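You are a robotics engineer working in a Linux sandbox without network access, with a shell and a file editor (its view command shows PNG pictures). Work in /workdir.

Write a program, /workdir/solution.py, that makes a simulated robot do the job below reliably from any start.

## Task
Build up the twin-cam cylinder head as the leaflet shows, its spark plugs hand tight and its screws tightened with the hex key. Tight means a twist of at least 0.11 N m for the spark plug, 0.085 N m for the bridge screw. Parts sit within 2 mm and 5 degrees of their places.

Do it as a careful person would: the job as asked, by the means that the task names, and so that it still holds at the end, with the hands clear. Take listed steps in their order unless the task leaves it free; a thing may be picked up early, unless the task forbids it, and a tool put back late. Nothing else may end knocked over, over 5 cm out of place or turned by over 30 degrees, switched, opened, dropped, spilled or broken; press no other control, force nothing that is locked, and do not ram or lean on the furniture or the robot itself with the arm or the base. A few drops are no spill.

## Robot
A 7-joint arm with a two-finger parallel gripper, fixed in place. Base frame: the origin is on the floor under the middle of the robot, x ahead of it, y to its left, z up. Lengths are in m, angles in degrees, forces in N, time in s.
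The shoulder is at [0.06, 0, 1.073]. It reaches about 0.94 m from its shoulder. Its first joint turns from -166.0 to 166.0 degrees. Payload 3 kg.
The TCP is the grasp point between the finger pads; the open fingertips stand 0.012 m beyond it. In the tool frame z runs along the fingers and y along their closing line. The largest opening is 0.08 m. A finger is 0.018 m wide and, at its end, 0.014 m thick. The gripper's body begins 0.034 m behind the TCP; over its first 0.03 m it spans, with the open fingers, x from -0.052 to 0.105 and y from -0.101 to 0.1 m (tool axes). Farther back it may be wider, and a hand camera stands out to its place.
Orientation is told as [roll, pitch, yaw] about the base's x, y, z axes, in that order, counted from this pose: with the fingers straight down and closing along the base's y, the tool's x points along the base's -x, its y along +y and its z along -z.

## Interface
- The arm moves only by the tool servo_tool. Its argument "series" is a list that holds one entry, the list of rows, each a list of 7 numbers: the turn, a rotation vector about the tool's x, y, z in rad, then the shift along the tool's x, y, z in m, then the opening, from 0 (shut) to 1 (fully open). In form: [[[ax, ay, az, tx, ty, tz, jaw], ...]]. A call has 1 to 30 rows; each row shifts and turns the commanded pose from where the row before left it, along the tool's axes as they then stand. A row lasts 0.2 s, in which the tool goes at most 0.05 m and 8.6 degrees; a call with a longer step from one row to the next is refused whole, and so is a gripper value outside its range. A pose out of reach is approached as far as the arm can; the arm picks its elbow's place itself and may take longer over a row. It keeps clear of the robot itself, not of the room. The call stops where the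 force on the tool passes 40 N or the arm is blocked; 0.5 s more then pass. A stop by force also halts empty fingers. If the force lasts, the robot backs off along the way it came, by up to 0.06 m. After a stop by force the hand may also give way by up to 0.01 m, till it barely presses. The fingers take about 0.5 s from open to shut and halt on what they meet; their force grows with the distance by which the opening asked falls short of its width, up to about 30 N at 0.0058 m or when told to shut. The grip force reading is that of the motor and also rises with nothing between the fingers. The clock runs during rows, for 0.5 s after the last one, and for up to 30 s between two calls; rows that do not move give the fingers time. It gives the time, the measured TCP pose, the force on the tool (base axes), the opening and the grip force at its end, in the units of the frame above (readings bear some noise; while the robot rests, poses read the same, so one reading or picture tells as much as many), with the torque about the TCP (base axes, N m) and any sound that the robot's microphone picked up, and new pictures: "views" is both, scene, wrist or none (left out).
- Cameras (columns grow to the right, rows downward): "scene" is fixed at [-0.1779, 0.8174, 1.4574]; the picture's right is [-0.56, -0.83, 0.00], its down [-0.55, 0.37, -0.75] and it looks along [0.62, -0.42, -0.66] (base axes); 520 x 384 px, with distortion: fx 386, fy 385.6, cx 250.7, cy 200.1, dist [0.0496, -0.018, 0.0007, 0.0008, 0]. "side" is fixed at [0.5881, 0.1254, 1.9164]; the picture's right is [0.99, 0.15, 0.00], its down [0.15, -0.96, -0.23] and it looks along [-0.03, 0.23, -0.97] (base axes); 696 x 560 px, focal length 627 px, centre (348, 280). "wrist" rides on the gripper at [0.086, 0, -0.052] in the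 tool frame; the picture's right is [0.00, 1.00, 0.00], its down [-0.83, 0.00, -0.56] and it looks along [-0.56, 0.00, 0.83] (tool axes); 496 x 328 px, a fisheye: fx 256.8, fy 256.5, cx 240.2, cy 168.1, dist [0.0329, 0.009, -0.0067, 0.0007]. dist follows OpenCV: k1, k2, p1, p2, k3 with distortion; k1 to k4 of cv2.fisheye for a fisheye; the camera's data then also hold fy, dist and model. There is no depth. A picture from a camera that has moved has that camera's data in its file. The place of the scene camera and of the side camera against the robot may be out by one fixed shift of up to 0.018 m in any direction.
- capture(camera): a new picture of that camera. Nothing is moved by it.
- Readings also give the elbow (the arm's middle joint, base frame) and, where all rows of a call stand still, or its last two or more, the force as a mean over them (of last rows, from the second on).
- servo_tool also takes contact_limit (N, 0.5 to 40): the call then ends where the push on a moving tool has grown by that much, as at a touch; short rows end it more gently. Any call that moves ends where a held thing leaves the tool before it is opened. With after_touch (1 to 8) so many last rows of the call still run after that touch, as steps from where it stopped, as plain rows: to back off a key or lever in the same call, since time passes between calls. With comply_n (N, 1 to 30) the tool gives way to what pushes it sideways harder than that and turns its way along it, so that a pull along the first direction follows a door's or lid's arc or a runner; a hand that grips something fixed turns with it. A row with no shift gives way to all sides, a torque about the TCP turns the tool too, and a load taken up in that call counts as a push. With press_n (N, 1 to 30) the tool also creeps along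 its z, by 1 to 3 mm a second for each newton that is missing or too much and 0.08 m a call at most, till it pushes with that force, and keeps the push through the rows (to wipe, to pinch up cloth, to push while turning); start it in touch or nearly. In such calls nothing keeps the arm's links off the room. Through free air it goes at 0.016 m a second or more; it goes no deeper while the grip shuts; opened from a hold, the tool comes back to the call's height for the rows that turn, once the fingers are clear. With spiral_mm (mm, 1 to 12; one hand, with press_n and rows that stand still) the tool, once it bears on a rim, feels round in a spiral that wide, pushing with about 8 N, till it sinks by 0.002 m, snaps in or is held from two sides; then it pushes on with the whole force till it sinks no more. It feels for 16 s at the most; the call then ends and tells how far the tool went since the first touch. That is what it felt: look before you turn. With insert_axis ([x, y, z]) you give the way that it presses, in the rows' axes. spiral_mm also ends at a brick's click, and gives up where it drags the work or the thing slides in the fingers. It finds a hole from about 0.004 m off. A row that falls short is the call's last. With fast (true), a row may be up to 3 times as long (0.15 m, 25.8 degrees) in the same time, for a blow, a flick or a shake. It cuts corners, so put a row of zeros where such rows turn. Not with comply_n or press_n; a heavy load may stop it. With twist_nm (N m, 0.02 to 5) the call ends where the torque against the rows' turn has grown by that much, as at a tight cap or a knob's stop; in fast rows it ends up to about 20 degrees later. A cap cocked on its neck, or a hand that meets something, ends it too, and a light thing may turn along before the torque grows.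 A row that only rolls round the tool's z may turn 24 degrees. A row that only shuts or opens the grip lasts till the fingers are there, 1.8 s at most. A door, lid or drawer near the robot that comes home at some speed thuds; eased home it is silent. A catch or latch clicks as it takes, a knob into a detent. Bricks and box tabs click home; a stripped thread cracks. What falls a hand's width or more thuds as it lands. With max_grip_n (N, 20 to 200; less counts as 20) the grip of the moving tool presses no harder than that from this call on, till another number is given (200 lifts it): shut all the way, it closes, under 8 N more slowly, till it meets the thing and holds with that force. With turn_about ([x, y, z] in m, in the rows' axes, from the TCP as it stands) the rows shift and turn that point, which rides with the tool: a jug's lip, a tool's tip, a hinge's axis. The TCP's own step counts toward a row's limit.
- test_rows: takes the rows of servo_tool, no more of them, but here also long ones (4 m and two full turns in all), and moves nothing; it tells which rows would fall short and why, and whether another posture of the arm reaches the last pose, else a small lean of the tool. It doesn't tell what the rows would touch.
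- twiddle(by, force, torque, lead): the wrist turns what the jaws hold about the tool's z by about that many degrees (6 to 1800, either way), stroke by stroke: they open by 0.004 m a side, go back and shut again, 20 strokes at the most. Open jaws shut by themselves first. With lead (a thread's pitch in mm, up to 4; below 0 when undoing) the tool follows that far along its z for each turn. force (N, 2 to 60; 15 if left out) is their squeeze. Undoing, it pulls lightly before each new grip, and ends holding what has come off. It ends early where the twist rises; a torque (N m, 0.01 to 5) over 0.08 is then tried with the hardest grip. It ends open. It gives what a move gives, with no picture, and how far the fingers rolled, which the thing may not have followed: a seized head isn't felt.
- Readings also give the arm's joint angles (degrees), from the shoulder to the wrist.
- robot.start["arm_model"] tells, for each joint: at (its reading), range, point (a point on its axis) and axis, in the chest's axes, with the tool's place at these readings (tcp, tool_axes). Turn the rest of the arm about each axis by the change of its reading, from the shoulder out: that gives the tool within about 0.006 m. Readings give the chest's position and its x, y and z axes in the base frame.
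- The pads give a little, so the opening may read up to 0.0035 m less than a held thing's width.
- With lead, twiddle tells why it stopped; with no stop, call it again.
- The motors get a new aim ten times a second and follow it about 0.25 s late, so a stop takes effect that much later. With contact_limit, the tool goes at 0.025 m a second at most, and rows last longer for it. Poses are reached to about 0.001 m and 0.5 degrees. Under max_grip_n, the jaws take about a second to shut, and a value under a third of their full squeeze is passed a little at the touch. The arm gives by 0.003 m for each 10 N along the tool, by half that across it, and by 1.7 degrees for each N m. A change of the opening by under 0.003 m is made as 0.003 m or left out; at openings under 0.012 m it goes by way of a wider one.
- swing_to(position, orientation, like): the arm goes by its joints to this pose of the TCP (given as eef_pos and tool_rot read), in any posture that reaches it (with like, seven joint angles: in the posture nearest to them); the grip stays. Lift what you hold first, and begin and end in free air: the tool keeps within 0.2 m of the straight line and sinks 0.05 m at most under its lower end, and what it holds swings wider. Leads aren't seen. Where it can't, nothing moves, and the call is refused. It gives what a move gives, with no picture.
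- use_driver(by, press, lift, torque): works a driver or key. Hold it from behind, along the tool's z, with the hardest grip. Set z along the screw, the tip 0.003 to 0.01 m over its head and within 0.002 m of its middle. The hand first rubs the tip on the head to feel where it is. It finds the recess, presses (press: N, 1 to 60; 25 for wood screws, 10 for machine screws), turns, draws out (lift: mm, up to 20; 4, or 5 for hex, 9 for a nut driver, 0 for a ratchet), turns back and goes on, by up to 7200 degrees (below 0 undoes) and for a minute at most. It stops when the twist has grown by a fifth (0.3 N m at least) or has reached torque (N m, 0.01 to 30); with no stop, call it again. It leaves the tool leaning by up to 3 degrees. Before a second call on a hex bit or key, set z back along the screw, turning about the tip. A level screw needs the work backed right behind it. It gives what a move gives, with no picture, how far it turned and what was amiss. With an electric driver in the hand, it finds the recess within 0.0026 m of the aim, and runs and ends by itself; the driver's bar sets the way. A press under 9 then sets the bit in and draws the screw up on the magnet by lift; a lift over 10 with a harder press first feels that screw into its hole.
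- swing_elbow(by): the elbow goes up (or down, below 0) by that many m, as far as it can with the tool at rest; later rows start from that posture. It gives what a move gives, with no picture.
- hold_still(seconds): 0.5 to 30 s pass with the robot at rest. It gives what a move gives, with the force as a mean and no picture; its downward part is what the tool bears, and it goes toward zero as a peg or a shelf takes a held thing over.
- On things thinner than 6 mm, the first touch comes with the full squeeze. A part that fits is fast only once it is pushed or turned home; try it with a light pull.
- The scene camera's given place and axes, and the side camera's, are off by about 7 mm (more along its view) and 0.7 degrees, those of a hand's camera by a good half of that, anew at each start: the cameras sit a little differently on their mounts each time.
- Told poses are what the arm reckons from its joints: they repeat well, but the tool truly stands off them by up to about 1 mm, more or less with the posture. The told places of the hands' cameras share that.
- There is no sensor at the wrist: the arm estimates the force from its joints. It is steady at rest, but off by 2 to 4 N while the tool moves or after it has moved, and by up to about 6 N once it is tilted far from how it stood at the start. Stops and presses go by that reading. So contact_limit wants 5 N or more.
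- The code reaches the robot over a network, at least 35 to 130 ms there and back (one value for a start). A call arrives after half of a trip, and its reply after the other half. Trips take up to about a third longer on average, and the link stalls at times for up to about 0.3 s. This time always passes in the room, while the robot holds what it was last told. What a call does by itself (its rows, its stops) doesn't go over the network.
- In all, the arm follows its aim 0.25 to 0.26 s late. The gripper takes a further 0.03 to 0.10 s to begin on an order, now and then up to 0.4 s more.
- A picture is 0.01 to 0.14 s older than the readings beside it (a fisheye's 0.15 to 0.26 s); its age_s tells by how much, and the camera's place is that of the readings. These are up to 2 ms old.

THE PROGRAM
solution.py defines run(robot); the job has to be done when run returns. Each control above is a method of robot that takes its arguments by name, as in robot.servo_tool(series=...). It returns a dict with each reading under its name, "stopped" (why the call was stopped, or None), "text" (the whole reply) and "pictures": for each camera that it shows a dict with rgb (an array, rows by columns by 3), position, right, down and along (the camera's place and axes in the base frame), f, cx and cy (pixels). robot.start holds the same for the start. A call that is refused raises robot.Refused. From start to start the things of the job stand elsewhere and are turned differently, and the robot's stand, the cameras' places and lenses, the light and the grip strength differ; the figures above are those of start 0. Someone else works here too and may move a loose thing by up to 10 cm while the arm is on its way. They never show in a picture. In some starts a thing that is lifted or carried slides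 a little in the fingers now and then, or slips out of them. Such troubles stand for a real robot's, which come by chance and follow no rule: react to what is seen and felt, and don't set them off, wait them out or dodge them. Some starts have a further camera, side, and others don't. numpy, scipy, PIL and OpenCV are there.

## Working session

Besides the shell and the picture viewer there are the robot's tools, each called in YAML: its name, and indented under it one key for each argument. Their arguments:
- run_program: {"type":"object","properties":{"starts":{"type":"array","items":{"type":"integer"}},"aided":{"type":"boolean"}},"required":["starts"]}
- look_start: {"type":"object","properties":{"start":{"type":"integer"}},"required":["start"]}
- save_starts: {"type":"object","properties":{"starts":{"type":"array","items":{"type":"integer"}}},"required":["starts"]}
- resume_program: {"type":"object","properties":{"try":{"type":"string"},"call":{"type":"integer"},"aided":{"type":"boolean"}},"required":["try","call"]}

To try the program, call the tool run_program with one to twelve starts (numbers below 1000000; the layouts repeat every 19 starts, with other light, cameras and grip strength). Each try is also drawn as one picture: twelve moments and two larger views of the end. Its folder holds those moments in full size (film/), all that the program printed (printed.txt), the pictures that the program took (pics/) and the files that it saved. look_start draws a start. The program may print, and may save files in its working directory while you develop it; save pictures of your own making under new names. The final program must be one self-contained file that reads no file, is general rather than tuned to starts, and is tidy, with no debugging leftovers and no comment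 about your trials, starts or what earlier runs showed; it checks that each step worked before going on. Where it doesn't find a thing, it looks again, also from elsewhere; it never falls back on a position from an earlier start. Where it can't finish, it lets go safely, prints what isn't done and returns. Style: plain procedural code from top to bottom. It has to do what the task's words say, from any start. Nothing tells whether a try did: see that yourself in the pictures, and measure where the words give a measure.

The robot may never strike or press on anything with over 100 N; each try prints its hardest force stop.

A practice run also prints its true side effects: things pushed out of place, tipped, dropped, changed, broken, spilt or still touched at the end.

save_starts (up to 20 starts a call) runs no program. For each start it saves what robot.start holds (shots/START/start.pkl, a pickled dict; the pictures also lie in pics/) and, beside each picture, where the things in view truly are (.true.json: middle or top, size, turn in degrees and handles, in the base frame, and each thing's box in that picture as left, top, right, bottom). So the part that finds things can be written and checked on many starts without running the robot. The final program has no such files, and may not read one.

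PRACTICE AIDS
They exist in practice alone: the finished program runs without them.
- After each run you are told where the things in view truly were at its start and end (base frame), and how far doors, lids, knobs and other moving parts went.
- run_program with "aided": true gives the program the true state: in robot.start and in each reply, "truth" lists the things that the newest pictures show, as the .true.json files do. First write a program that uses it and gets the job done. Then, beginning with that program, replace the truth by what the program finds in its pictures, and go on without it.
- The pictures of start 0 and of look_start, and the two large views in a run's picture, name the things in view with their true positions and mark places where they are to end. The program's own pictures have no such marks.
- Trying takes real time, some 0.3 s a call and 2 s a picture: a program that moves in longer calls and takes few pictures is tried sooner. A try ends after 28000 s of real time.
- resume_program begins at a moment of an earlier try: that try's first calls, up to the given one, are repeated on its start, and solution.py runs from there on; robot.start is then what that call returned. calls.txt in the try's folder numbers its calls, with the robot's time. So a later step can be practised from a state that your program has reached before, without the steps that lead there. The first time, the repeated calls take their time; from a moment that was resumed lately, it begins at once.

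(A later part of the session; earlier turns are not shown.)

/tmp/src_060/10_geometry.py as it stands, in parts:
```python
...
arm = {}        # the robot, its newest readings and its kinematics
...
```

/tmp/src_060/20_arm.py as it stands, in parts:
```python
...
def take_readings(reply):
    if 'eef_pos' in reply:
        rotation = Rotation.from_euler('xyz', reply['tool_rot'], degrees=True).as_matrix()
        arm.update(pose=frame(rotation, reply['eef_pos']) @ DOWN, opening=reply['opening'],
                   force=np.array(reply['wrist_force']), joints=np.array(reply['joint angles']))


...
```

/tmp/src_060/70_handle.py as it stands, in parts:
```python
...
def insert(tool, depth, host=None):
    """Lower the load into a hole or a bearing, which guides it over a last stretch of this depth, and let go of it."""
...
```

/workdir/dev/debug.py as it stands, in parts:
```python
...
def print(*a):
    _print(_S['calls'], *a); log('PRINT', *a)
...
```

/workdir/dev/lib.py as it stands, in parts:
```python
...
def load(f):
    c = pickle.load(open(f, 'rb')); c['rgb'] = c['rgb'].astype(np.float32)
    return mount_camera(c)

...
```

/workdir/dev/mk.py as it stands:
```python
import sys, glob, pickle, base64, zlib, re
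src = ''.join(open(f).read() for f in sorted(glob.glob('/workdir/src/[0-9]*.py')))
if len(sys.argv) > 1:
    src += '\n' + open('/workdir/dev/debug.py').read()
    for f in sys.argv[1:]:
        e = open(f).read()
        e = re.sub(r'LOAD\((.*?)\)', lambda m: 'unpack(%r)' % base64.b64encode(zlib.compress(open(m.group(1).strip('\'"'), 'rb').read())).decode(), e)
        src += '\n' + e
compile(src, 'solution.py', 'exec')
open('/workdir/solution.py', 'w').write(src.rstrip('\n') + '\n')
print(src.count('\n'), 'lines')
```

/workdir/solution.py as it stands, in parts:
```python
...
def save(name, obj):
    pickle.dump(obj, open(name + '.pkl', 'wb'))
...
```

```bash
cd /workdir; awk '$1>=868 && $1<=883' runs/040_start215/all.txt | cut -c1-260 | sed 's/T \[.*\] open/open/; s/J \[[^]]*\]//'; echo; awk '$1>=634 && $1<=640' runs/040_start222/all.txt | cut -c1-260 | sed 's/T \[.*\] open/open/; s/J \[[^]]*\]//'; grep -n -A52 "^def insert" src/70_handle.py; sed -n 92,160p src/20_arm.py; awk 'NR>=395 && NR<=545 {printf "%s:%.1f ", $1,$2-p} {p=$2}' runs/060_start281/calls.txt; echo; ls runs/060_start281/pics | grep wrist.png | cut -c1-3 | awk '$1>380 && $1<610' | tr '\n' ' '
```

```text
868 servo_tool 2537.9 <372.5 152.4 -66.5|-0.05 0.48 -0.87> rot [  0.1 -29.1  51.2] F [0.7 1.3 2.6] open 8.7 g 29.0  {} 3 
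869 servo_tool 2538.9 <372.0 152.3 -41.6|-0.05 0.48 -0.87> rot [  0.1 -29.   51.2] F [0.9 0.4 0.2] open 8.7 g 29.5  {} 2 
870 servo_tool 2544.4 <94.9 -69.5 98.6|-0.63 0.53 -0.57> rot [  0.   55.1 -84.9] F [1.2 0.7 3. ] open 8.7 g 28.9  {} 24 
871 servo_tool 2545.4 <94.9 -69.5 98.4|-0.63 0.53 -0.57> rot [  0.   55.  -84.8] F [1.4 0.7 3. ] open 8.7 g 29.4  {'views': 'wrist'} 2 
872 servo_tool 2546.7 <95.8 -70.3 76.6|-0.63 0.53 -0.57> rot [  0.   55.  -84.8] F [0.3 0.6 3.6] open 8.7 g 29.2  {} 3 
873 servo_tool 2547.9 <96.1 -70.3 77.7|-0.63 0.52 -0.57> rot [  0.   55.  -84.3] F [ 0.2 -0.3  3.8] open 8.7 g 28.6  {} 3 
874 servo_tool 2549.3 <94.7 -70.0 76.4|-0.62 0.53 -0.58> rot [  0.4  54.6 -84.5] F [0.4 0.6 2.6] open 8.7 g 29.0  {} 4 
875 servo_tool 2550.6 <95.2 -70.3 76.8|-0.63 0.53 -0.57> rot [  0.1  55.  -84.4] F [-0.1  0.6  1.9] open 8.7 g 28.8  {} 4 
876 servo_tool 2551.9 <95.1 -70.5 71.7|-0.63 0.53 -0.57> rot [  0.1  55.  -84.4] F [0.  0.1 4.4] open 8.7 g 29.0  {'contact_limit': 6} 9 stopped in row 4: force changed by as much as was asked; the commanded 
877 servo_tool 2552.9 <94.9 -70.5 71.7|-0.62 0.53 -0.58> rot [ -0.6  54.8 -85.5] F [-0.5  1.2  4.4] open 8.7 g 28.3  {'contact_limit': 6} 7 stopped in row 2: force changed by as much as was asked; the comm
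878 servo_tool 2566.2 <94.3 -73.9 54.5|-0.63 0.53 -0.57> rot [  0.9  55.1 -83.8] F [0.6 0.6 3.5] open 8.5 g 29.1  {'press_n': 10, 'insert_axis': [-0.8171448983333173, 0.006036274772557637, 0.5764007100227257]
879 servo_tool 2567.1 <94.5 -74.2 54.1|-0.63 0.53 -0.57> rot [  1.1  54.9 -83.4] F [-0.9  0.6  1.6] open 20.6 g 0.1  {} 3 stopped in row 2: force passed its limit at 85 N (the readings are from after the s
880 servo_tool 2568.3 <94.6 -74.7 94.0|-0.62 0.53 -0.57> rot [  1.3  54.9 -83.3] F [-0.3  0.9  1. ] open 16.7 g 0.0  {} 3 
881 servo_tool 2570.1 <95.2 -74.8 94.3|-0.62 0.53 -0.57> rot [  1.3  54.9 -83.4] F [0.3 0.5 0.8] open 79.7 g 0.0  {'views': 'wrist'} 4 
882 servo_tool 2575.5 <86.1 78.7 147.0|-0.00 -0.34 -0.94> rot [ 0.2 20.  45.8] F [1.2 0.2 0.8] open 79.7 g 0.1  {} 23 
883 servo_tool 2576.5 <86.1 78.7 147.1|-0.00 -0.34 -0.94> rot [ 0.3 20.  45.8] F [1.2 0.1 0.9] open 79.7 g 0.0  {'views': 'wrist'} 2 

634 servo_tool 1896.8 <92.7 171.9 63.5|0.00 0.00 -1.00> rot [   0.1    0.1 -142.1] F [ 0.4  3.2 -1.5] open 17.2 g 38.6  {} 27 
635 servo_tool 1897.8 <92.7 171.9 63.5|0.00 0.00 -1.00> rot [   0.1    0.1 -142.1] F [ 0.5  3.2 -1.6] open 17.2 g 37.8  {'views': 'wrist'} 2 
636 servo_tool 1907.5 <93.7 2.2 157.3|0.16 0.53 -0.83> rot [   0.    33.9 -151.5] F [-1.8  3.9 -2. ] open 17.2 g 37.3  {} 9 
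637 servo_tool 1908.6 <87.9 5.1 155.6|0.15 0.54 -0.83> rot [  -0.4   33.8 -151.3] F [-4.1 11.9 -2.8] open 17.2 g 37.9  {'views': 'wrist'} 2 
638 servo_tool 1910.5 <69.3 2.3 156.3|0.12 0.54 -0.83> rot [  -0.9   33.8 -149.2] F [11.4 -7.3 -4.5] open 17.2 g 37.7  {} 8 stopped in row 3: force passed its limit at 81 N (the readings are from after 
639 servo_tool 1913.1 <-36.7 19.8 259.3|0.07 0.52 -0.85> rot [   3.9   31.5 -134.8] F [ 0.8  0.4 -0.8] open 16.2 g 38.4  {} 3 
640 swing_to 1914.1 <-73.6 -1.0 257.7|-0.01 0.56 -0.83> rot [   0.1   33.8 -133.6] F [2.5 0.3 1.1] open 16.2 g 37.8  {'position': [0.4150294872072909, 0.37703590934196884, 1.079525840271228], 'orienta
158:def insert(tool, depth, host=None):
159-    """Lower the load into a hole or a bearing, which guides it over a last stretch of this depth, and let go of it."""
160-    kind, arm['aim'] = arm['load']['kind'], tool
161-    hover = shift(0, 0, depth + (0.045 if kind in CAMS else 0.028))
162-    if kind == 'key':
163-        gauge_key(hover @ tool)
164-    travel(hover @ aimed(tool))
165-    cam = look()
166-    if host:
167-        before = host['pose']
168-        if shown([cam], host) < 0.55 or refit([cam], host) < 0.4:
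169-            host['pose'] = before
170-            if refit(pictures_of(middle_of(host['kind'], before), 0.22, 3), host) > 0.4:
171-                return insert(host['pose'] @ inverse(before) @ tool, depth)
172-            find_again(host)
173-            raise Trouble('the %s is not where it was' % host['kind'])
174-        tool = host['pose'] @ inverse(before) @ tool
175-    if kind in RODS + ('bridge',) and gauge(cam):
176-        raise Trouble('the %s has slid in the fingers' % kind)
177-    goal = aimed(tool)
178-    make_room(goal)
179-    if kind == 'screw':
180-        feel_for_hole(goal, depth)
181-    else:
182-        settle(shift(0, 0, depth + 0.006) @ goal)
183-        if lower(goal) > 0.002:
184-            push_down(10, **{} if kind in CAMS else dict(spiral_mm=4))
185-    check_grip()
186-    if arm['pose'][2, 3] > goal[2, 3] + depth - 0.003:
187-        rise(depth + 0.02)
188-        raise Trouble('the %s does not go into its place' % kind)
189-    let_go()
190-
191-
192-def stow(tool):
193-    """Put the key into its stand or the block, or a camshaft into the rack, whichever the tool's pose is meant for."""
194-    thing = arm['load']
195-    kind, place = thing['kind'], (tool @ inverse(arm['grip']['pose']))[:2, 3]
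196-    host = min(hosts(kind), key=lambda host: np.linalg.norm(host['pose'][:2, 3] - place) / size_of(host['kind']))
197-    insert(tool, HOSTS[host['kind']][1], host)
198-    if locate(pictures_of(middle_of(kind, thing['pose']), 0.22, 3), thing) < 0.45:
199-        find_again(thing)
200-        raise Trouble('the %s has not stayed in the %s' % (kind, host['kind']))
201-
202-
203-# ---------------------------------------------------------------- choosing grips and stopovers
204-
205-SPOTS = grid(0.65, 0.35, 0.005) - DECK * Z      # places on the bench, in the head's frame
206-
207-
208-def inward(points):
209-    """How far points lie inside the part of the bench over which things were found spread."""
210-    spots = apply(inverse(room['head']), points)[..., :2]
            break
    return reply


def move(*poses, step=0.04):
    """Go through free air in straight lines."""
    for way in (poses, poses[-1:]):
        reply = send(rows_along(way, step))
        off, askew = apart(arm['pose'], poses[-1])
        if reply['stopped'] or off > 0.03:
            break
        if off < 0.004 and askew < 2:
            return
    raise Trouble('the arm did not get there: %s' % reply['stopped'])


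def settle(goal, tolerance=0.0004):
    """Come to a pose exactly. The arm ignores very short steps, so it comes in anew from a little above."""
    for _ in range(4):
        off, askew = apart(arm['pose'], goal)
        if off < tolerance and askew < 0.3:
            return
        above = shift(0, 0, 0.004) @ goal
        wide = [above @ turn((1, 1, 1), 1.5)] if askew >= 0.3 else []
        if send(rows_along(wide + [above, goal]) + still())['stopped']:
            raise Trouble('the arm met something')


def set_jaws(opening, **options):
    arm['jaw'] = float(np.clip(opening / 0.08, 0, 1))
    return send(still(3), **options)


def lower(goal, limit=6):
    """Go slowly to a pose, and stop at a touch. Tells how far above that pose the tool ends."""
    for _ in range(2):
        way = arm['pose'][:3, 3] - goal[:3, 3]
        near = shift(way * min(1, 0.008 / np.linalg.norm(way))) @ goal
        rows = rows_along([near], 0.004) if np.linalg.norm(way) > 0.009 else []
        send(rows + rows_along([goal], 0.0015, near if rows else None), contact_limit=limit)
        short = arm['pose'][2, 3] - goal[2, 3]
        if short < 0.002:
            break
    return short


def push_down(force, rows=None, **options):
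    """Press straight down with a force, through some rows or at rest."""
    return send(rows or still(8), press_n=force, insert_axis=(-arm['pose'][2, :3]).tolist(), **options)


def rise(height, way=Z):
    move(shift(height * way) @ arm['pose'], step=0.015)
395:2.2 396:1.5 397:1.3 398:3.9 399:1.4 400:1.0 401:2.6 402:1.2 403:1.2 404:4.0 405:1.9 406:2.0 407:1.0 408:2.1 409:0.9 410:3.4 411:1.4 412:1.0 413:4.5 414:1.0 415:1.7 416:1.2 417:1.2 418:1.4 419:1.6 420:1.2 421:1.4 422:1.5 423:1.4 424:1.2 425:2.4 426:1.4 427:1.2 428:1.9 429:6.5 430:1.0 431:1.8 432:0.8 433:3.4 434:1.4 435:1.0 436:6.6 437:1.0 438:1.6 439:1.3 440:2.4 441:1.4 442:1.3 443:2.2 444:17.3 445:1.0 446:1.6 447:0.9 448:3.4 449:1.4 450:1.0 451:5.8 452:3.1 453:1.2 454:1.2 455:3.7 456:1.8 457:6.2 458:1.0 459:3.9 460:1.0 461:3.8 462:1.1 463:1.7 464:0.8 465:3.4 466:1.4 467:1.0 468:5.5 469:1.0 470:1.7 471:1.2 472:1.4 473:1.2 474:1.5 475:1.1 476:1.4 477:2.4 478:1.3 479:1.2 480:1.8 481:16.5 482:1.0 483:1.1 484:1.4 485:0.8 486:3.5 487:1.4 488:1.1 489:4.6 490:3.4 491:1.4 492:1.4 493:1.2 494:5.9 495:1.6 496:6.1 497:1.1 498:3.9 499:1.0 500:4.0 501:1.0 502:1.6 503:0.9 504:3.4 505:1.4 506:1.0 507:5.1 508:1.1 509:1.4 510:1.2 511:1.4 512:1.4 513:1.4 514:1.2 515:1.2 516:1.4 517:1.5 518:1.4 519:1.2 520:1.4 521:1.4 522:1.5 523:2.3 524:1.5 525:1.2 526:1.8 527:7.1 528:1.0 529:1.7 530:0.8 531:3.4 532:1.5 533:1.4 534:5.3 535:1.0 536:1.7 537:1.0 538:1.4 539:1.2 540:1.3 541:1.4 542:2.4 543:1.4 544:1.2 545:4.8 
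382 384 387 389 396 412 419 421 424 427 435 448 450 457 472 474 481 487 489 501 503 505 507 514 526 528 541 543 545 547 555 573 575 582 584 594 596 598 600 607 
```

resume_program:
  try: "060_start281"
  call: 653
  aided: true

```text
start 281: the program ran to its end; ended at 2280 s after 0 calls; force stops 1, the hardest at 83 N; side effects: none; picture: runs/061_start281/film.png
truly, at the start (base frame, m): large tappet middle [0.45, 0.129, 0.752], turned 5.0 degrees; large tappet middle [0.526, 0.06, 0.752], turned 159.0 degrees; large tappet middle [0.538, 0.231, 0.752], turned 114.0 degrees; large tappet middle [0.545, 0.175, 0.752], turned -140.0 degrees; small tappet middle [0.482, -0.075, 0.752], turned 13.0 degrees; small tappet middle [0.5, 0.329, 0.752], turned 117.0 degrees; small tappet middle [0.583, 0.088, 0.752], turned -8.0 degrees; small tappet middle [0.429, -0.251, 0.752], turned 40.0 degrees; inlet camshaft middle [0.645, 0.134, 0.776], turned -89.0 degrees; exhaust camshaft middle [0.83, 0.197, 0.758], turned -94.0 degrees; bearing bridge middle [0.499, -0.196, 0.749], turned 11.0 degrees; bearing bridge middle [0.732, -0.396, 0.749], turned -63.0 degrees; spark plug middle [0.447, -0.446, 0.75], turned -159.0 degrees; spark plug middle [0.61, -0.399, 0.75], turned 8.0 degrees; bridge screw middle [0.659, -0.304, 0.744], turned -163.0 degrees; bridge screw middle [0.83, -0.143, 0.744], turned -78.0 degrees
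truly, at the end (base frame, m): large tappet middle [0.703, -0.09, 0.819], turned -4.0 degrees; large tappet middle [0.703, -0.125, 0.819], turned -32.0 degrees; large tappet middle [0.703, -0.209, 0.819], turned 174.0 degrees; large tappet middle [0.703, -0.174, 0.819], turned 161.0 degrees; small tappet middle [0.617, -0.21, 0.819], turned -57.0 degrees; small tappet middle [0.617, -0.09, 0.819], turned 177.0 degrees; small tappet middle [0.617, -0.174, 0.819], turned 18.0 degrees; small tappet middle [0.617, -0.126, 0.819], turned 60.0 degrees; inlet camshaft middle [0.703, -0.136, 0.844], turned -90.0 degrees; exhaust camshaft middle [0.617, -0.142, 0.844], turned -90.0 degrees; bearing bridge middle [0.66, -0.238, 0.853], turned -90.0 degrees; bearing bridge middle [0.66, -0.062, 0.853], turned -90.0 degrees; spark plug middle [0.66, -0.108, 0.848], turned -6.0 degrees; spark plug middle [0.66, -0.192, 0.848], turned 174.0 degrees; bridge screw middle [0.724, -0.062, 0.853], turned -82.0 degrees; bridge screw middle [0.724, -0.238, 0.853], turned -44.0 degrees
0 ", line 2665, in run
    _run(robot)
    ~~~~^^^^^^^
  File "solution.py", line 2554, in run
    start_up(robot)
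    ~~~~~~~~^^^^^^^
  File "solution.py", line 737, in start_up
    room['told mount'] = room['mount'] = inverse(arm['pose']) @ camera(start['pictures']['wrist'])['pose']
                                                                       ~~~~~~~~~~~~~~~~~^^^^^^^^^
KeyError: 'wrist'

0 end t=0 cpu=2
```

```bash
cd /workdir; grep -n -A10 "^def restore" dev/debug.py; cat >> dev/roll281.py <<'E'
def start_up(robot):
    start = robot.start
    arm.update(robot=robot, model=start.get('arm_model') or MODEL281, chest=np.array(start['chest position']), jaw=1.0, load=None, failed=[], blocked=[], aim=np.eye(4))
    take_readings(start)
E
python3 - <<'E'
import pickle,numpy as np
a=pickle.load(open('runs/057_start262/c0002.pkl','rb'))[1][0]
open('dev/roll281.py','a').write('array = np.array\nMODEL281 = %r\n'%(a['model'],))
E
python3 dev/mk.py dev/roll281.py; python3 -c "
import os,sys; os.chdir('/tmp'); sys.path.insert(0,'/workdir'); import solution; print('imports')"
```

```text
25:def restore(robot, cp):
26-    arm.update(cp[0], robot=robot); room.update(cp[1]); things[:] = cp[2]; _S['calls'] = cp[3]
27-    take_readings(robot.start); arm.setdefault('blocked', [])
28-def tail(r):
29-    return ' | '.join(l for l in r['text'].split('\n') if not l.startswith(('chest', 'elbow', 'joint angles', 'tool_rot', 'eef', 'wrist_f', 't:', 'truth', 'torque', 'mean force', 'gripper', 'joints allow', 'opening', 'hardest press', 'stops so far'))).replace('the force on the tool', 'force')[:200]
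30-_call = call
31-def call(name, **k):
32-    _S['calls'] += 1
33-    try: r = _call(name, **k)
34-    except Trouble as e:
35-        log('REFUSED', name, e); raise
2684 lines
imports
```

resume_program:
  try: "060_start281"
  call: 653
  aided: true

```text
start 281: the program ran to its end; ended at 2692 s after 140 calls; force stops 0; side effects: none; picture: runs/062_start281/film.png
truly, at the start (base frame, m): large tappet middle [0.45, 0.129, 0.752], turned 5.0 degrees; large tappet middle [0.526, 0.06, 0.752], turned 159.0 degrees; large tappet middle [0.538, 0.231, 0.752], turned 114.0 degrees; large tappet middle [0.545, 0.175, 0.752], turned -140.0 degrees; small tappet middle [0.482, -0.075, 0.752], turned 13.0 degrees; small tappet middle [0.5, 0.329, 0.752], turned 117.0 degrees; small tappet middle [0.583, 0.088, 0.752], turned -8.0 degrees; small tappet middle [0.429, -0.251, 0.752], turned 40.0 degrees; inlet camshaft middle [0.645, 0.134, 0.776], turned -89.0 degrees; exhaust camshaft middle [0.83, 0.197, 0.758], turned -94.0 degrees; bearing bridge middle [0.499, -0.196, 0.749], turned 11.0 degrees; bearing bridge middle [0.732, -0.396, 0.749], turned -63.0 degrees; spark plug middle [0.447, -0.446, 0.75], turned -159.0 degrees; spark plug middle [0.61, -0.399, 0.75], turned 8.0 degrees; bridge screw middle [0.659, -0.304, 0.744], turned -163.0 degrees; bridge screw middle [0.83, -0.143, 0.744], turned -78.0 degrees
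truly, at the end (base frame, m): large tappet middle [0.703, -0.09, 0.819], turned -4.0 degrees; large tappet middle [0.703, -0.125, 0.819], turned -32.0 degrees; large tappet middle [0.703, -0.209, 0.819], turned 174.0 degrees; large tappet middle [0.703, -0.174, 0.819], turned 161.0 degrees; small tappet middle [0.617, -0.21, 0.819], turned -57.0 degrees; small tappet middle [0.617, -0.09, 0.819], turned 177.0 degrees; small tappet middle [0.617, -0.174, 0.819], turned 18.0 degrees; small tappet middle [0.617, -0.126, 0.819], turned 60.0 degrees; inlet camshaft middle [0.703, -0.136, 0.844], turned -90.0 degrees; exhaust camshaft middle [0.617, -0.142, 0.844], turned -90.0 degrees; bearing bridge middle [0.66, -0.238, 0.853], turned -90.0 degrees; bearing bridge middle [0.66, -0.062, 0.853], turned -90.0 degrees; spark plug middle [0.66, -0.108, 0.848], turned -6.0 degrees; spark plug middle [0.66, -0.192, 0.848], turned 174.0 degrees; bridge screw middle [0.724, -0.062, 0.853], turned -82.0 degrees; bridge screw middle [0.596, -0.062, 0.853], turned -65.0 degrees
45 roll inlet cam -61.0
62 roll inlet cam -33.8
79 roll inlet cam -7.1
96 roll inlet cam -1.1
105 roll exhaust cam -59.5
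122 roll exhaust cam -30.2
139 roll exhaust cam 1.6
140 end t=2692 cpu=89
```

```bash
cd /workdir; python3 dev/mk.py; cmp solution.py /tmp/solution_062.py && echo clean; grep -c -i -E "truth|pickle|open\(|debug|log\('" solution.py; awk 'length>120' solution.py
```

```text
2562 lines
clean
0
```

run_program:
  starts: [282,283,284,285]

```text
start 282: the program ran to its end; ended at 2552 s after 712 calls; force stops 0; side effects: none; picture: runs/063_start282/film.png
truly, at the start (base frame, m): large tappet middle [0.229, 0.493, 0.752], turned -58.0 degrees; large tappet middle [0.148, 0.494, 0.752], turned 127.0 degrees; large tappet middle [0.439, 0.178, 0.752], turned 142.0 degrees; large tappet middle [0.305, 0.513, 0.752], turned 67.0 degrees; small tappet middle [0.466, 0.259, 0.752], turned -177.0 degrees; small tappet middle [0.409, 0.412, 0.752], turned 77.0 degrees; small tappet middle [0.342, 0.312, 0.752], turned -109.0 degrees; small tappet middle [0.234, 0.608, 0.752], turned 56.0 degrees; inlet camshaft middle [0.404, 0.55, 0.776], turned -28.0 degrees; exhaust camshaft middle [0.447, 0.618, 0.776], turned -28.0 degrees; bearing bridge middle [0.811, 0.313, 0.749], turned 46.0 degrees; bearing bridge middle [0.766, 0.136, 0.749], turned 27.0 degrees; spark plug middle [0.884, 0.177, 0.75], turned -122.0 degrees; spark plug middle [0.743, 0.269, 0.75], turned 125.0 degrees; bridge screw middle [0.491, 0.195, 0.744], turned -94.0 degrees; bridge screw middle [0.47, 0.315, 0.748], turned -10.0 degrees
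truly, at the end (base frame, m): large tappet middle [0.656, 0.338, 0.819], turned -73.0 degrees; large tappet middle [0.596, 0.398, 0.819], turned 122.0 degrees; large tappet middle [0.621, 0.373, 0.819], turned -3.0 degrees; large tappet middle [0.681, 0.314, 0.819], turned 103.0 degrees; small tappet middle [0.62, 0.253, 0.819], turned -121.0 degrees; small tappet middle [0.595, 0.278, 0.819], turned 122.0 degrees; small tappet middle [0.536, 0.337, 0.819], turned 107.0 degrees; small tappet middle [0.56, 0.312, 0.819], turned 150.0 degrees; inlet camshaft middle [0.629, 0.365, 0.844], turned -45.0 degrees; exhaust camshaft middle [0.572, 0.3, 0.844], turned -45.0 degrees; bearing bridge middle [0.67, 0.263, 0.853], turned -45.0 degrees; bearing bridge middle [0.546, 0.387, 0.853], turned -45.0 degrees; spark plug middle [0.578, 0.355, 0.848], turned 166.0 degrees; spark plug middle [0.638, 0.296, 0.848], turned -141.0 degrees; bridge screw middle [0.501, 0.342, 0.853], turned -151.0 degrees; bridge screw middle [0.716, 0.308, 0.853], turned -111.0 degrees

start 283: the program ran to its end; ended at 2077 s after 721 calls; force stops 0; side effects: none; picture: runs/063_start283/film.png
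truly, at the start (base frame, m): large tappet middle [0.135, 0.526, 0.752], turned -132.0 degrees; large tappet middle [0.048, 0.518, 0.752], turned -93.0 degrees; large tappet middle [-0.056, 0.599, 0.752], turned -40.0 degrees; large tappet middle [0.335, 0.8, 0.752], turned -174.0 degrees; small tappet middle [0.066, 0.62, 0.752], turned 123.0 degrees; small tappet middle [0.309, 0.609, 0.752], turned -87.0 degrees; small tappet middle [0.137, 0.455, 0.752], turned 6.0 degrees; small tappet middle [0.26, 0.366, 0.752], turned -162.0 degrees; inlet camshaft middle [0.155, 0.669, 0.776], turned -42.0 degrees; exhaust camshaft middle [0.212, 0.725, 0.776], turned -42.0 degrees; bearing bridge middle [0.583, 0.302, 0.749], turned 118.0 degrees; bearing bridge middle [0.546, 0.195, 0.749], turned -131.0 degrees; spark plug middle [0.356, 0.279, 0.75], turned 79.0 degrees; spark plug middle [0.639, 0.069, 0.75], turned 179.0 degrees; bridge screw middle [0.754, 0.294, 0.744], turned -136.0 degrees; bridge screw middle [0.295, 0.255, 0.744], turned -111.0 degrees
truly, at the end (base frame, m): large tappet middle [0.444, 0.48, 0.819], turned 136.0 degrees; large tappet middle [0.409, 0.515, 0.819], turned -130.0 degrees; large tappet middle [0.384, 0.54, 0.819], turned 64.0 degrees; large tappet middle [0.468, 0.455, 0.819], turned -127.0 degrees; small tappet middle [0.383, 0.419, 0.819], turned 148.0 degrees; small tappet middle [0.263, 0.592, 0.753], turned -179.0 degrees; small tappet middle [0.348, 0.454, 0.819], turned 101.0 degrees; small tappet middle [0.323, 0.479, 0.819], turned 162.0 degrees; inlet camshaft middle [0.155, 0.669, 0.776], turned -42.0 degrees; exhaust camshaft middle [0.212, 0.725, 0.776], turned -42.0 degrees; bearing bridge middle [0.583,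 0.302, 0.749], turned 118.0 degrees; bearing bridge middle [0.546, 0.195, 0.749], turned -131.0 degrees; spark plug middle [0.426, 0.437, 0.848], turned -132.0 degrees; spark plug middle [0.366, 0.497, 0.848], turned -54.0 degrees; bridge screw middle [0.754, 0.294, 0.744], turned -136.0 degrees; bridge screw middle [0.295, 0.255, 0.744], turned -111.0 degrees
Trying again: the small tappet has slipped out of the fingers
Trying again: the small tappet has slipped out of the fingers
Trying again: the small tappet has slipped out of the fingers
Stopped: no small tappet is to be found
Not done: small tappet, 1 not fitted and 0 not known to be tight
Not done: inlet cam, 1 not fitted and 0 not known to be tight
Not done: exhaust cam, 1 not fitted and 0 not known to be tight
Not done: bridge, 2 not fitted and 0 not known to be tight
Not done: screw, 4 not fitted and 0 not known to be tight

start 284: the program ran to its end; ended at 2475 s after 735 calls; force stops 0; side effects: none; picture: runs/063_start284/film.png
truly, at the start (base frame, m): large tappet middle [0.921, 0.119, 0.752], turned 145.0 degrees; large tappet middle [0.576, -0.002, 0.752], turned 156.0 degrees; large tappet middle [0.583, 0.168, 0.752], turned 69.0 degrees; large tappet middle [0.842, -0.01, 0.752], turned -91.0 degrees; small tappet middle [0.492, 0.157, 0.752], turned 54.0 degrees; small tappet middle [0.589, 0.114, 0.752], turned 85.0 degrees; small tappet middle [0.492, -0.016, 0.752], turned -83.0 degrees; small tappet middle [0.499, 0.271, 0.752], turned -91.0 degrees; inlet camshaft middle [0.69, 0.189, 0.776], turned -90.0 degrees; exhaust camshaft middle [0.58, 0.339, 0.758], turned -80.0 degrees; bearing bridge middle [0.744, -0.281, 0.749], turned 88.0 degrees; bearing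 bridge middle [0.56, -0.162, 0.749], turned 157.0 degrees; spark plug middle [0.481, -0.331, 0.75], turned -25.0 degrees; spark plug middle [0.545, -0.557, 0.75], turned -141.0 degrees; bridge screw middle [0.726, -0.382, 0.744], turned -34.0 degrees; bridge screw middle [0.497, -0.448, 0.744], turned -167.0 degrees
truly, at the end (base frame, m): large tappet middle [0.753, -0.125, 0.819], turned -64.0 degrees; large tappet middle [0.753, -0.075, 0.819], turned -34.0 degrees; large tappet middle [0.753, -0.04, 0.819], turned 43.0 degrees; large tappet middle [0.753, -0.159, 0.819], turned -19.0 degrees; small tappet middle [0.667, -0.076, 0.819], turned 5.0 degrees; small tappet middle [0.667, -0.041, 0.819], turned 41.0 degrees; small tappet middle [0.667, -0.159, 0.819], turned -1.0 degrees; small tappet middle [0.667, -0.124, 0.819], turned -101.0 degrees; inlet camshaft middle [0.753, -0.087, 0.844], turned -90.0 degrees; exhaust camshaft middle [0.667, -0.093, 0.844], turned -90.0 degrees; bearing bridge middle [0.71, -0.188, 0.853], turned 90.0 degrees; bearing bridge middle [0.71, -0.012, 0.853], turned 90.0 degrees; spark plug middle [0.71, -0.058, 0.848], turned 121.0 degrees; spark plug middle [0.71, -0.142, 0.848], turned -146.0 degrees; bridge screw middle [0.646, -0.012, 0.853], turned -178.0 degrees; bridge screw middle [0.774, -0.012, 0.853], turned -109.0 degrees
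Trying again: the arm did not get there: stopped in row 2: the held thing left the tool; the commanded pose is now the measured one
Trying again: the small tappet has slipped out of the fingers

start 285: the program ran to its end; ended at 3524 s after 944 calls; force stops 1, the hardest at 40 N; side effects: none; picture: runs/063_start285/film.png
truly, at the start (base frame, m): large tappet middle [0.404, 0.539, 0.752], turned -155.0 degrees; large tappet middle [0.351, 0.584, 0.752], turned -72.0 degrees; large tappet middle [0.488, 0.376, 0.752], turned 19.0 degrees; large tappet middle [0.26, 0.65, 0.752], turned 178.0 degrees; small tappet middle [0.36, 0.445, 0.752], turned -87.0 degrees; small tappet middle [0.471, 0.293, 0.752], turned -98.0 degrees; small tappet middle [0.419, 0.474, 0.752], turned 132.0 degrees; small tappet middle [0.214, 0.744, 0.752], turned -170.0 degrees; inlet camshaft middle [0.407, 0.655, 0.776], turned -39.0 degrees; exhaust camshaft middle [0.462, 0.714, 0.776], turned -39.0 degrees; bearing bridge middle [0.791, 0.272, 0.749], turned 74.0 degrees; bearing bridge middle [0.925, 0.089, 0.749], turned -130.0 degrees; spark plug middle [0.543, 0.181, 0.75], turned 136.0 degrees; spark plug middle [0.739, 0.202, 0.75], turned -145.0 degrees; bridge screw middle [0.803, 0.447, 0.744], turned 114.0 degrees; bridge screw middle [0.672, 0.107, 0.744], turned 27.0 degrees
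truly, at the end (base frame, m): large tappet middle [0.657, 0.48, 0.819], turned -10.0 degrees; large tappet middle [0.716, 0.42, 0.819], turned -178.0 degrees; large tappet middle [0.691, 0.445, 0.819], turned -23.0 degrees; large tappet middle [0.632, 0.504, 0.819], turned 94.0 degrees; small tappet middle [0.595, 0.419, 0.819], turned 49.0 degrees; small tappet middle [0.571, 0.443, 0.819], turned -75.0 degrees; small tappet middle [0.655, 0.359, 0.819], turned -135.0 degrees; small tappet middle [0.63, 0.384, 0.819], turned -65.0 degrees; inlet camshaft middle [0.665, 0.471, 0.844], turned -45.0 degrees; exhaust camshaft middle [0.607, 0.407, 0.844], turned -45.0 degrees; bearing bridge middle [0.581, 0.494, 0.853], turned -45.0 degrees; bearing bridge middle [0.705, 0.369, 0.853], turned 135.0 degrees; spark plug middle [0.614, 0.461, 0.848], turned 170.0 degrees; spark plug middle [0.673, 0.402, 0.848], turned -150.0 degrees; bridge screw middle [0.751, 0.415, 0.853], turned 14.0 degrees; bridge screw middle [0.536, 0.449, 0.853], turned -104.0 degrees
```

```bash
cd /workdir; cmp solution.py runs/063_start282/solution.py && echo "same as last run"; python3 - <<'E'
from PIL import Image, ImageDraw
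import glob
W=Image.new('RGB',(4*480,5*330))
for i,s in enumerate(range(276,286)):
    d=('runs/060_start%d' if s<282 else 'runs/063_start%d')%s
    ws=sorted(glob.glob(d+'/pics/*wrist.png'),key=lambda f:int(f.split('/')[-1].split('_')[0]))
    for j,f in enumerate((glob.glob(d+'/film/11_*')[0],ws[-4])):
        im=Image.open(f).convert('RGB'); im.thumbnail((480,330)); ImageDraw.Draw(im).text((4,4),str(s),fill='yellow')
        W.paste(im,(480*(2*(i%2)+j),330*(i//2)))
W.save('/tmp/end10.png')
E
```

```text
same as last run
```

View /tmp/end10.png

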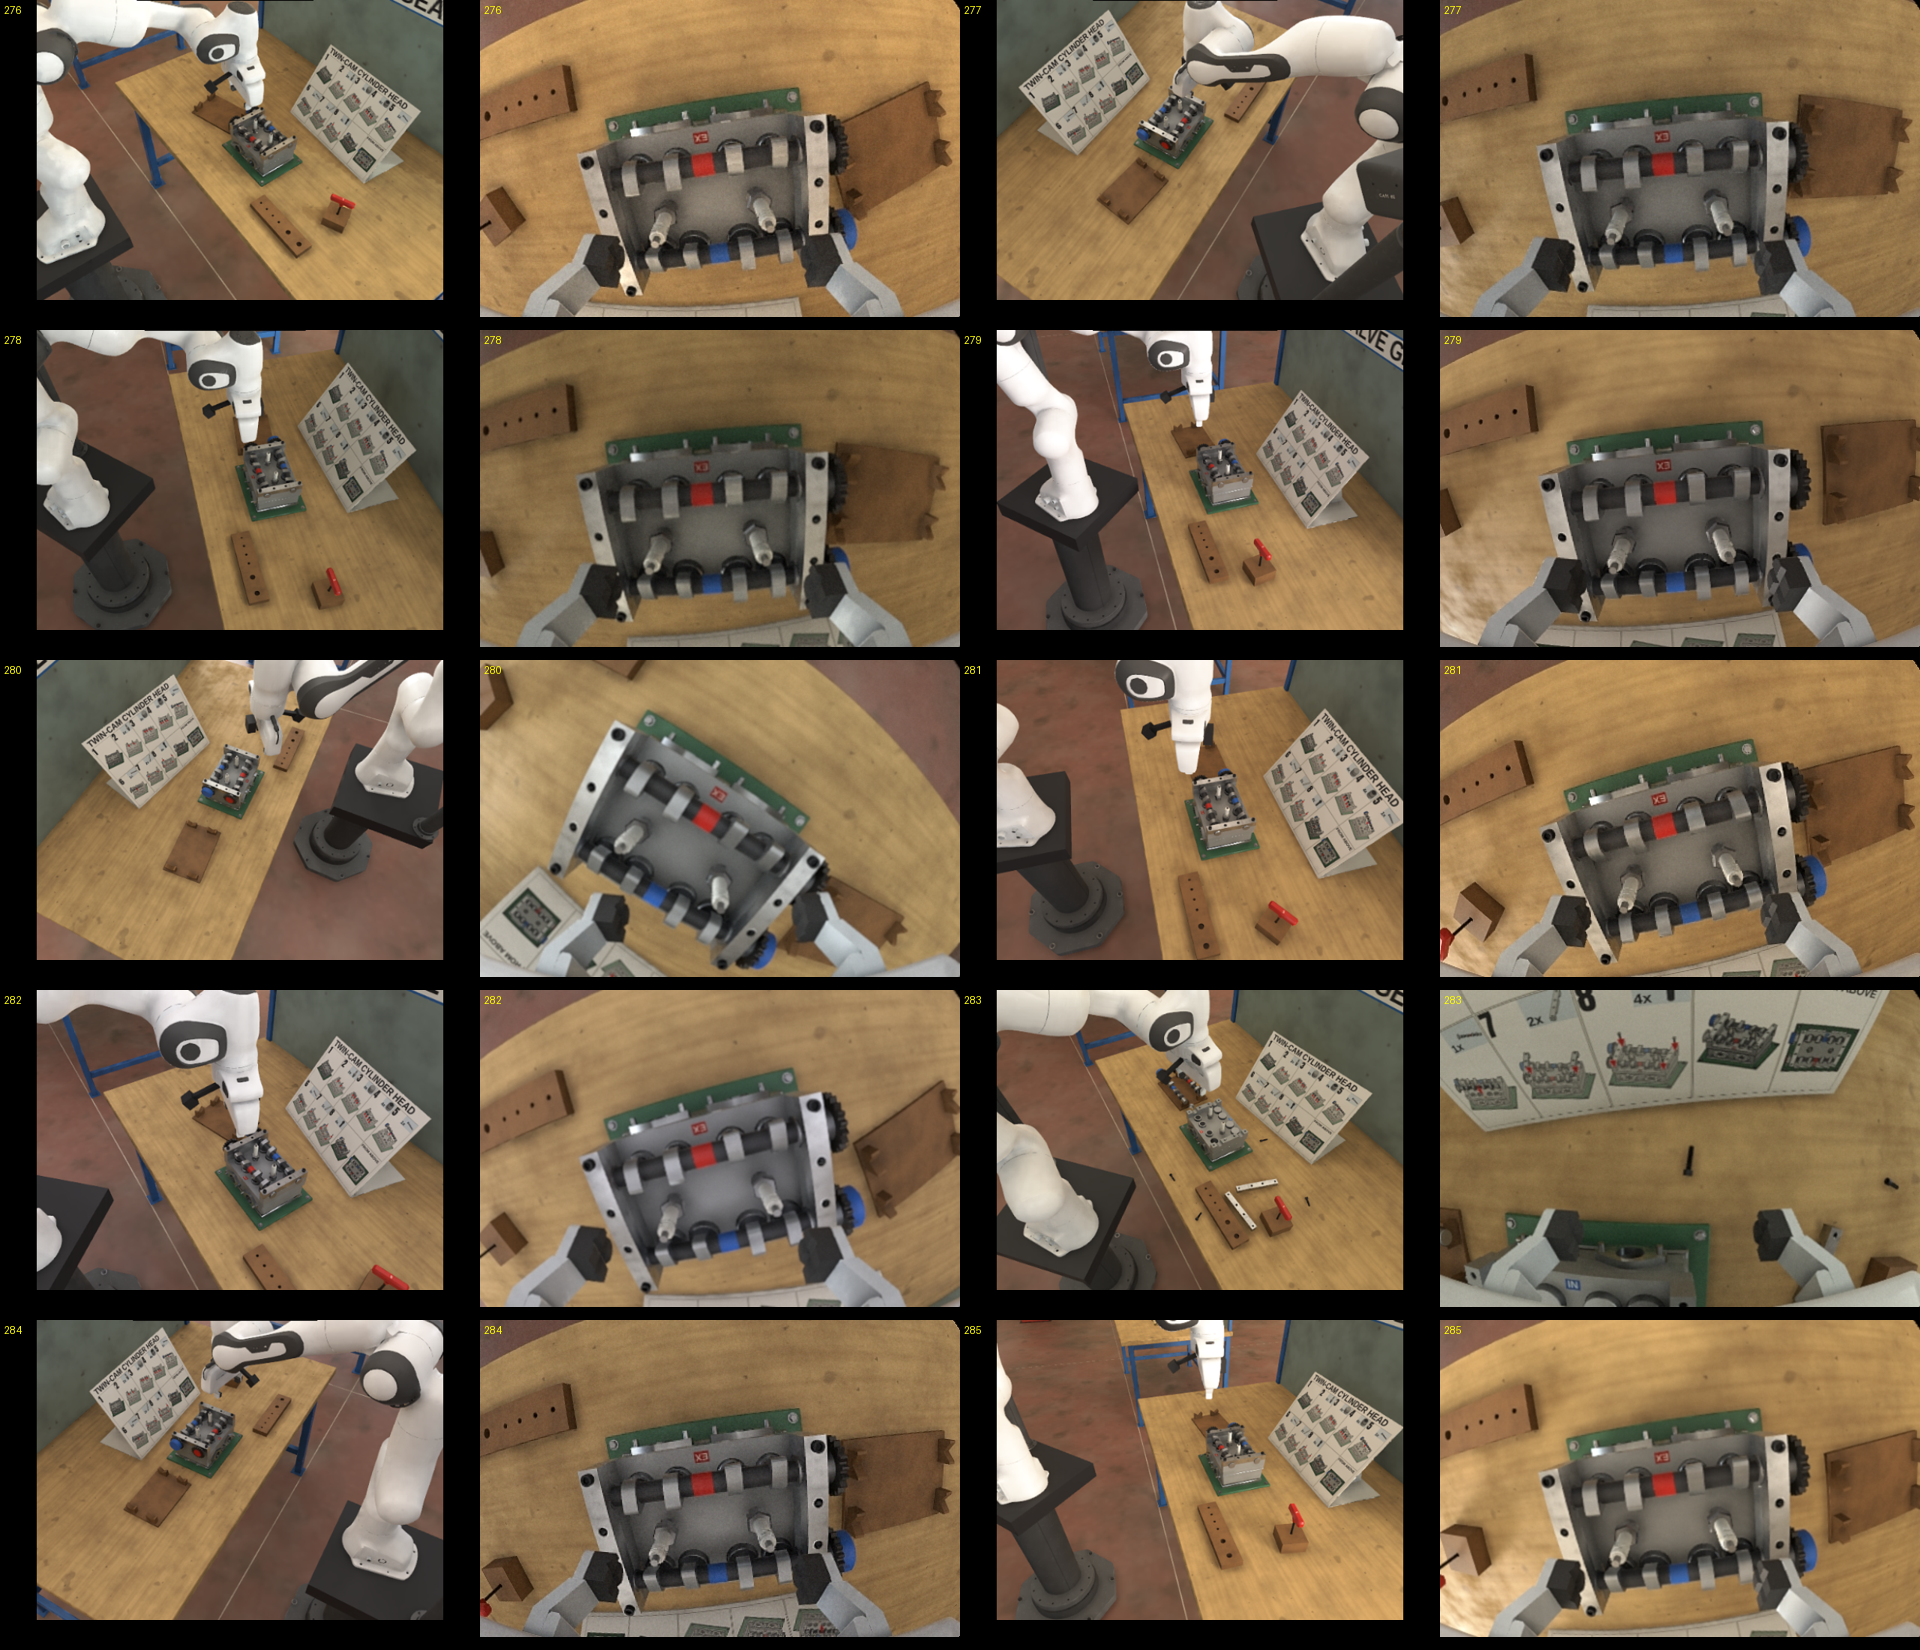

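View /workdir/runs/063_start283/film.png

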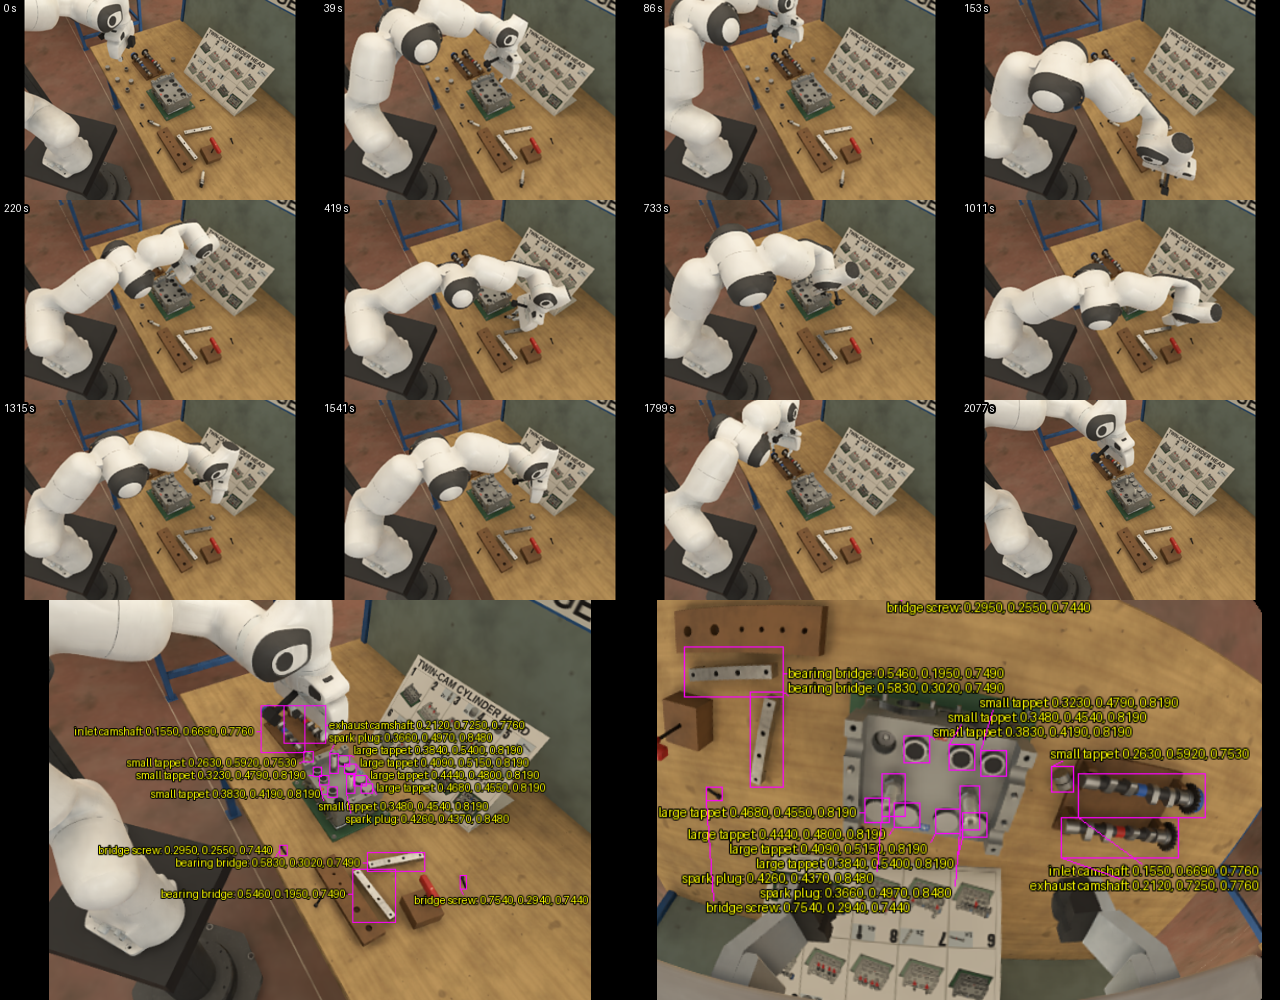

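```bash
cd /workdir; ls -la | head -80; wc solution.py; ls /tmp/*.py 2>/dev/null | tail -30; cmp solution.py /tmp/solution_062.py && echo same
```

```text
total 168
drwxr-xr-x   9 agent agent   4096 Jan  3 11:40 .
drwxr-xr-x  22 root  root    4096 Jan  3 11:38 ..
drwxr-xr-x   2 agent agent   4096 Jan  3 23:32 __pycache__
drwxr-xr-x   3 agent agent   4096 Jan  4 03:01 dev
drwxr-xr-x   2 agent agent   4096 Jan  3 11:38 pics
drwxr-xr-x 241 agent agent  12288 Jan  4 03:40 runs
drwxr-xr-x  21 agent agent   4096 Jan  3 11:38 shots
-rw-r--r--   1 agent agent 125310 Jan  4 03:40 solution.py
drwxr-xr-x   2 agent agent   4096 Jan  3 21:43 src
drwxr-xr-x   3 agent agent   4096 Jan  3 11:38 start0
  2562  16323 125310 solution.py
/tmp/e.py
/tmp/ed.py
/tmp/old_sol.py
/tmp/solution_034.py
/tmp/solution_055.py
/tmp/solution_060.py
/tmp/solution_062.py
/tmp/tidy.py
/tmp/tidy2.py
same
```

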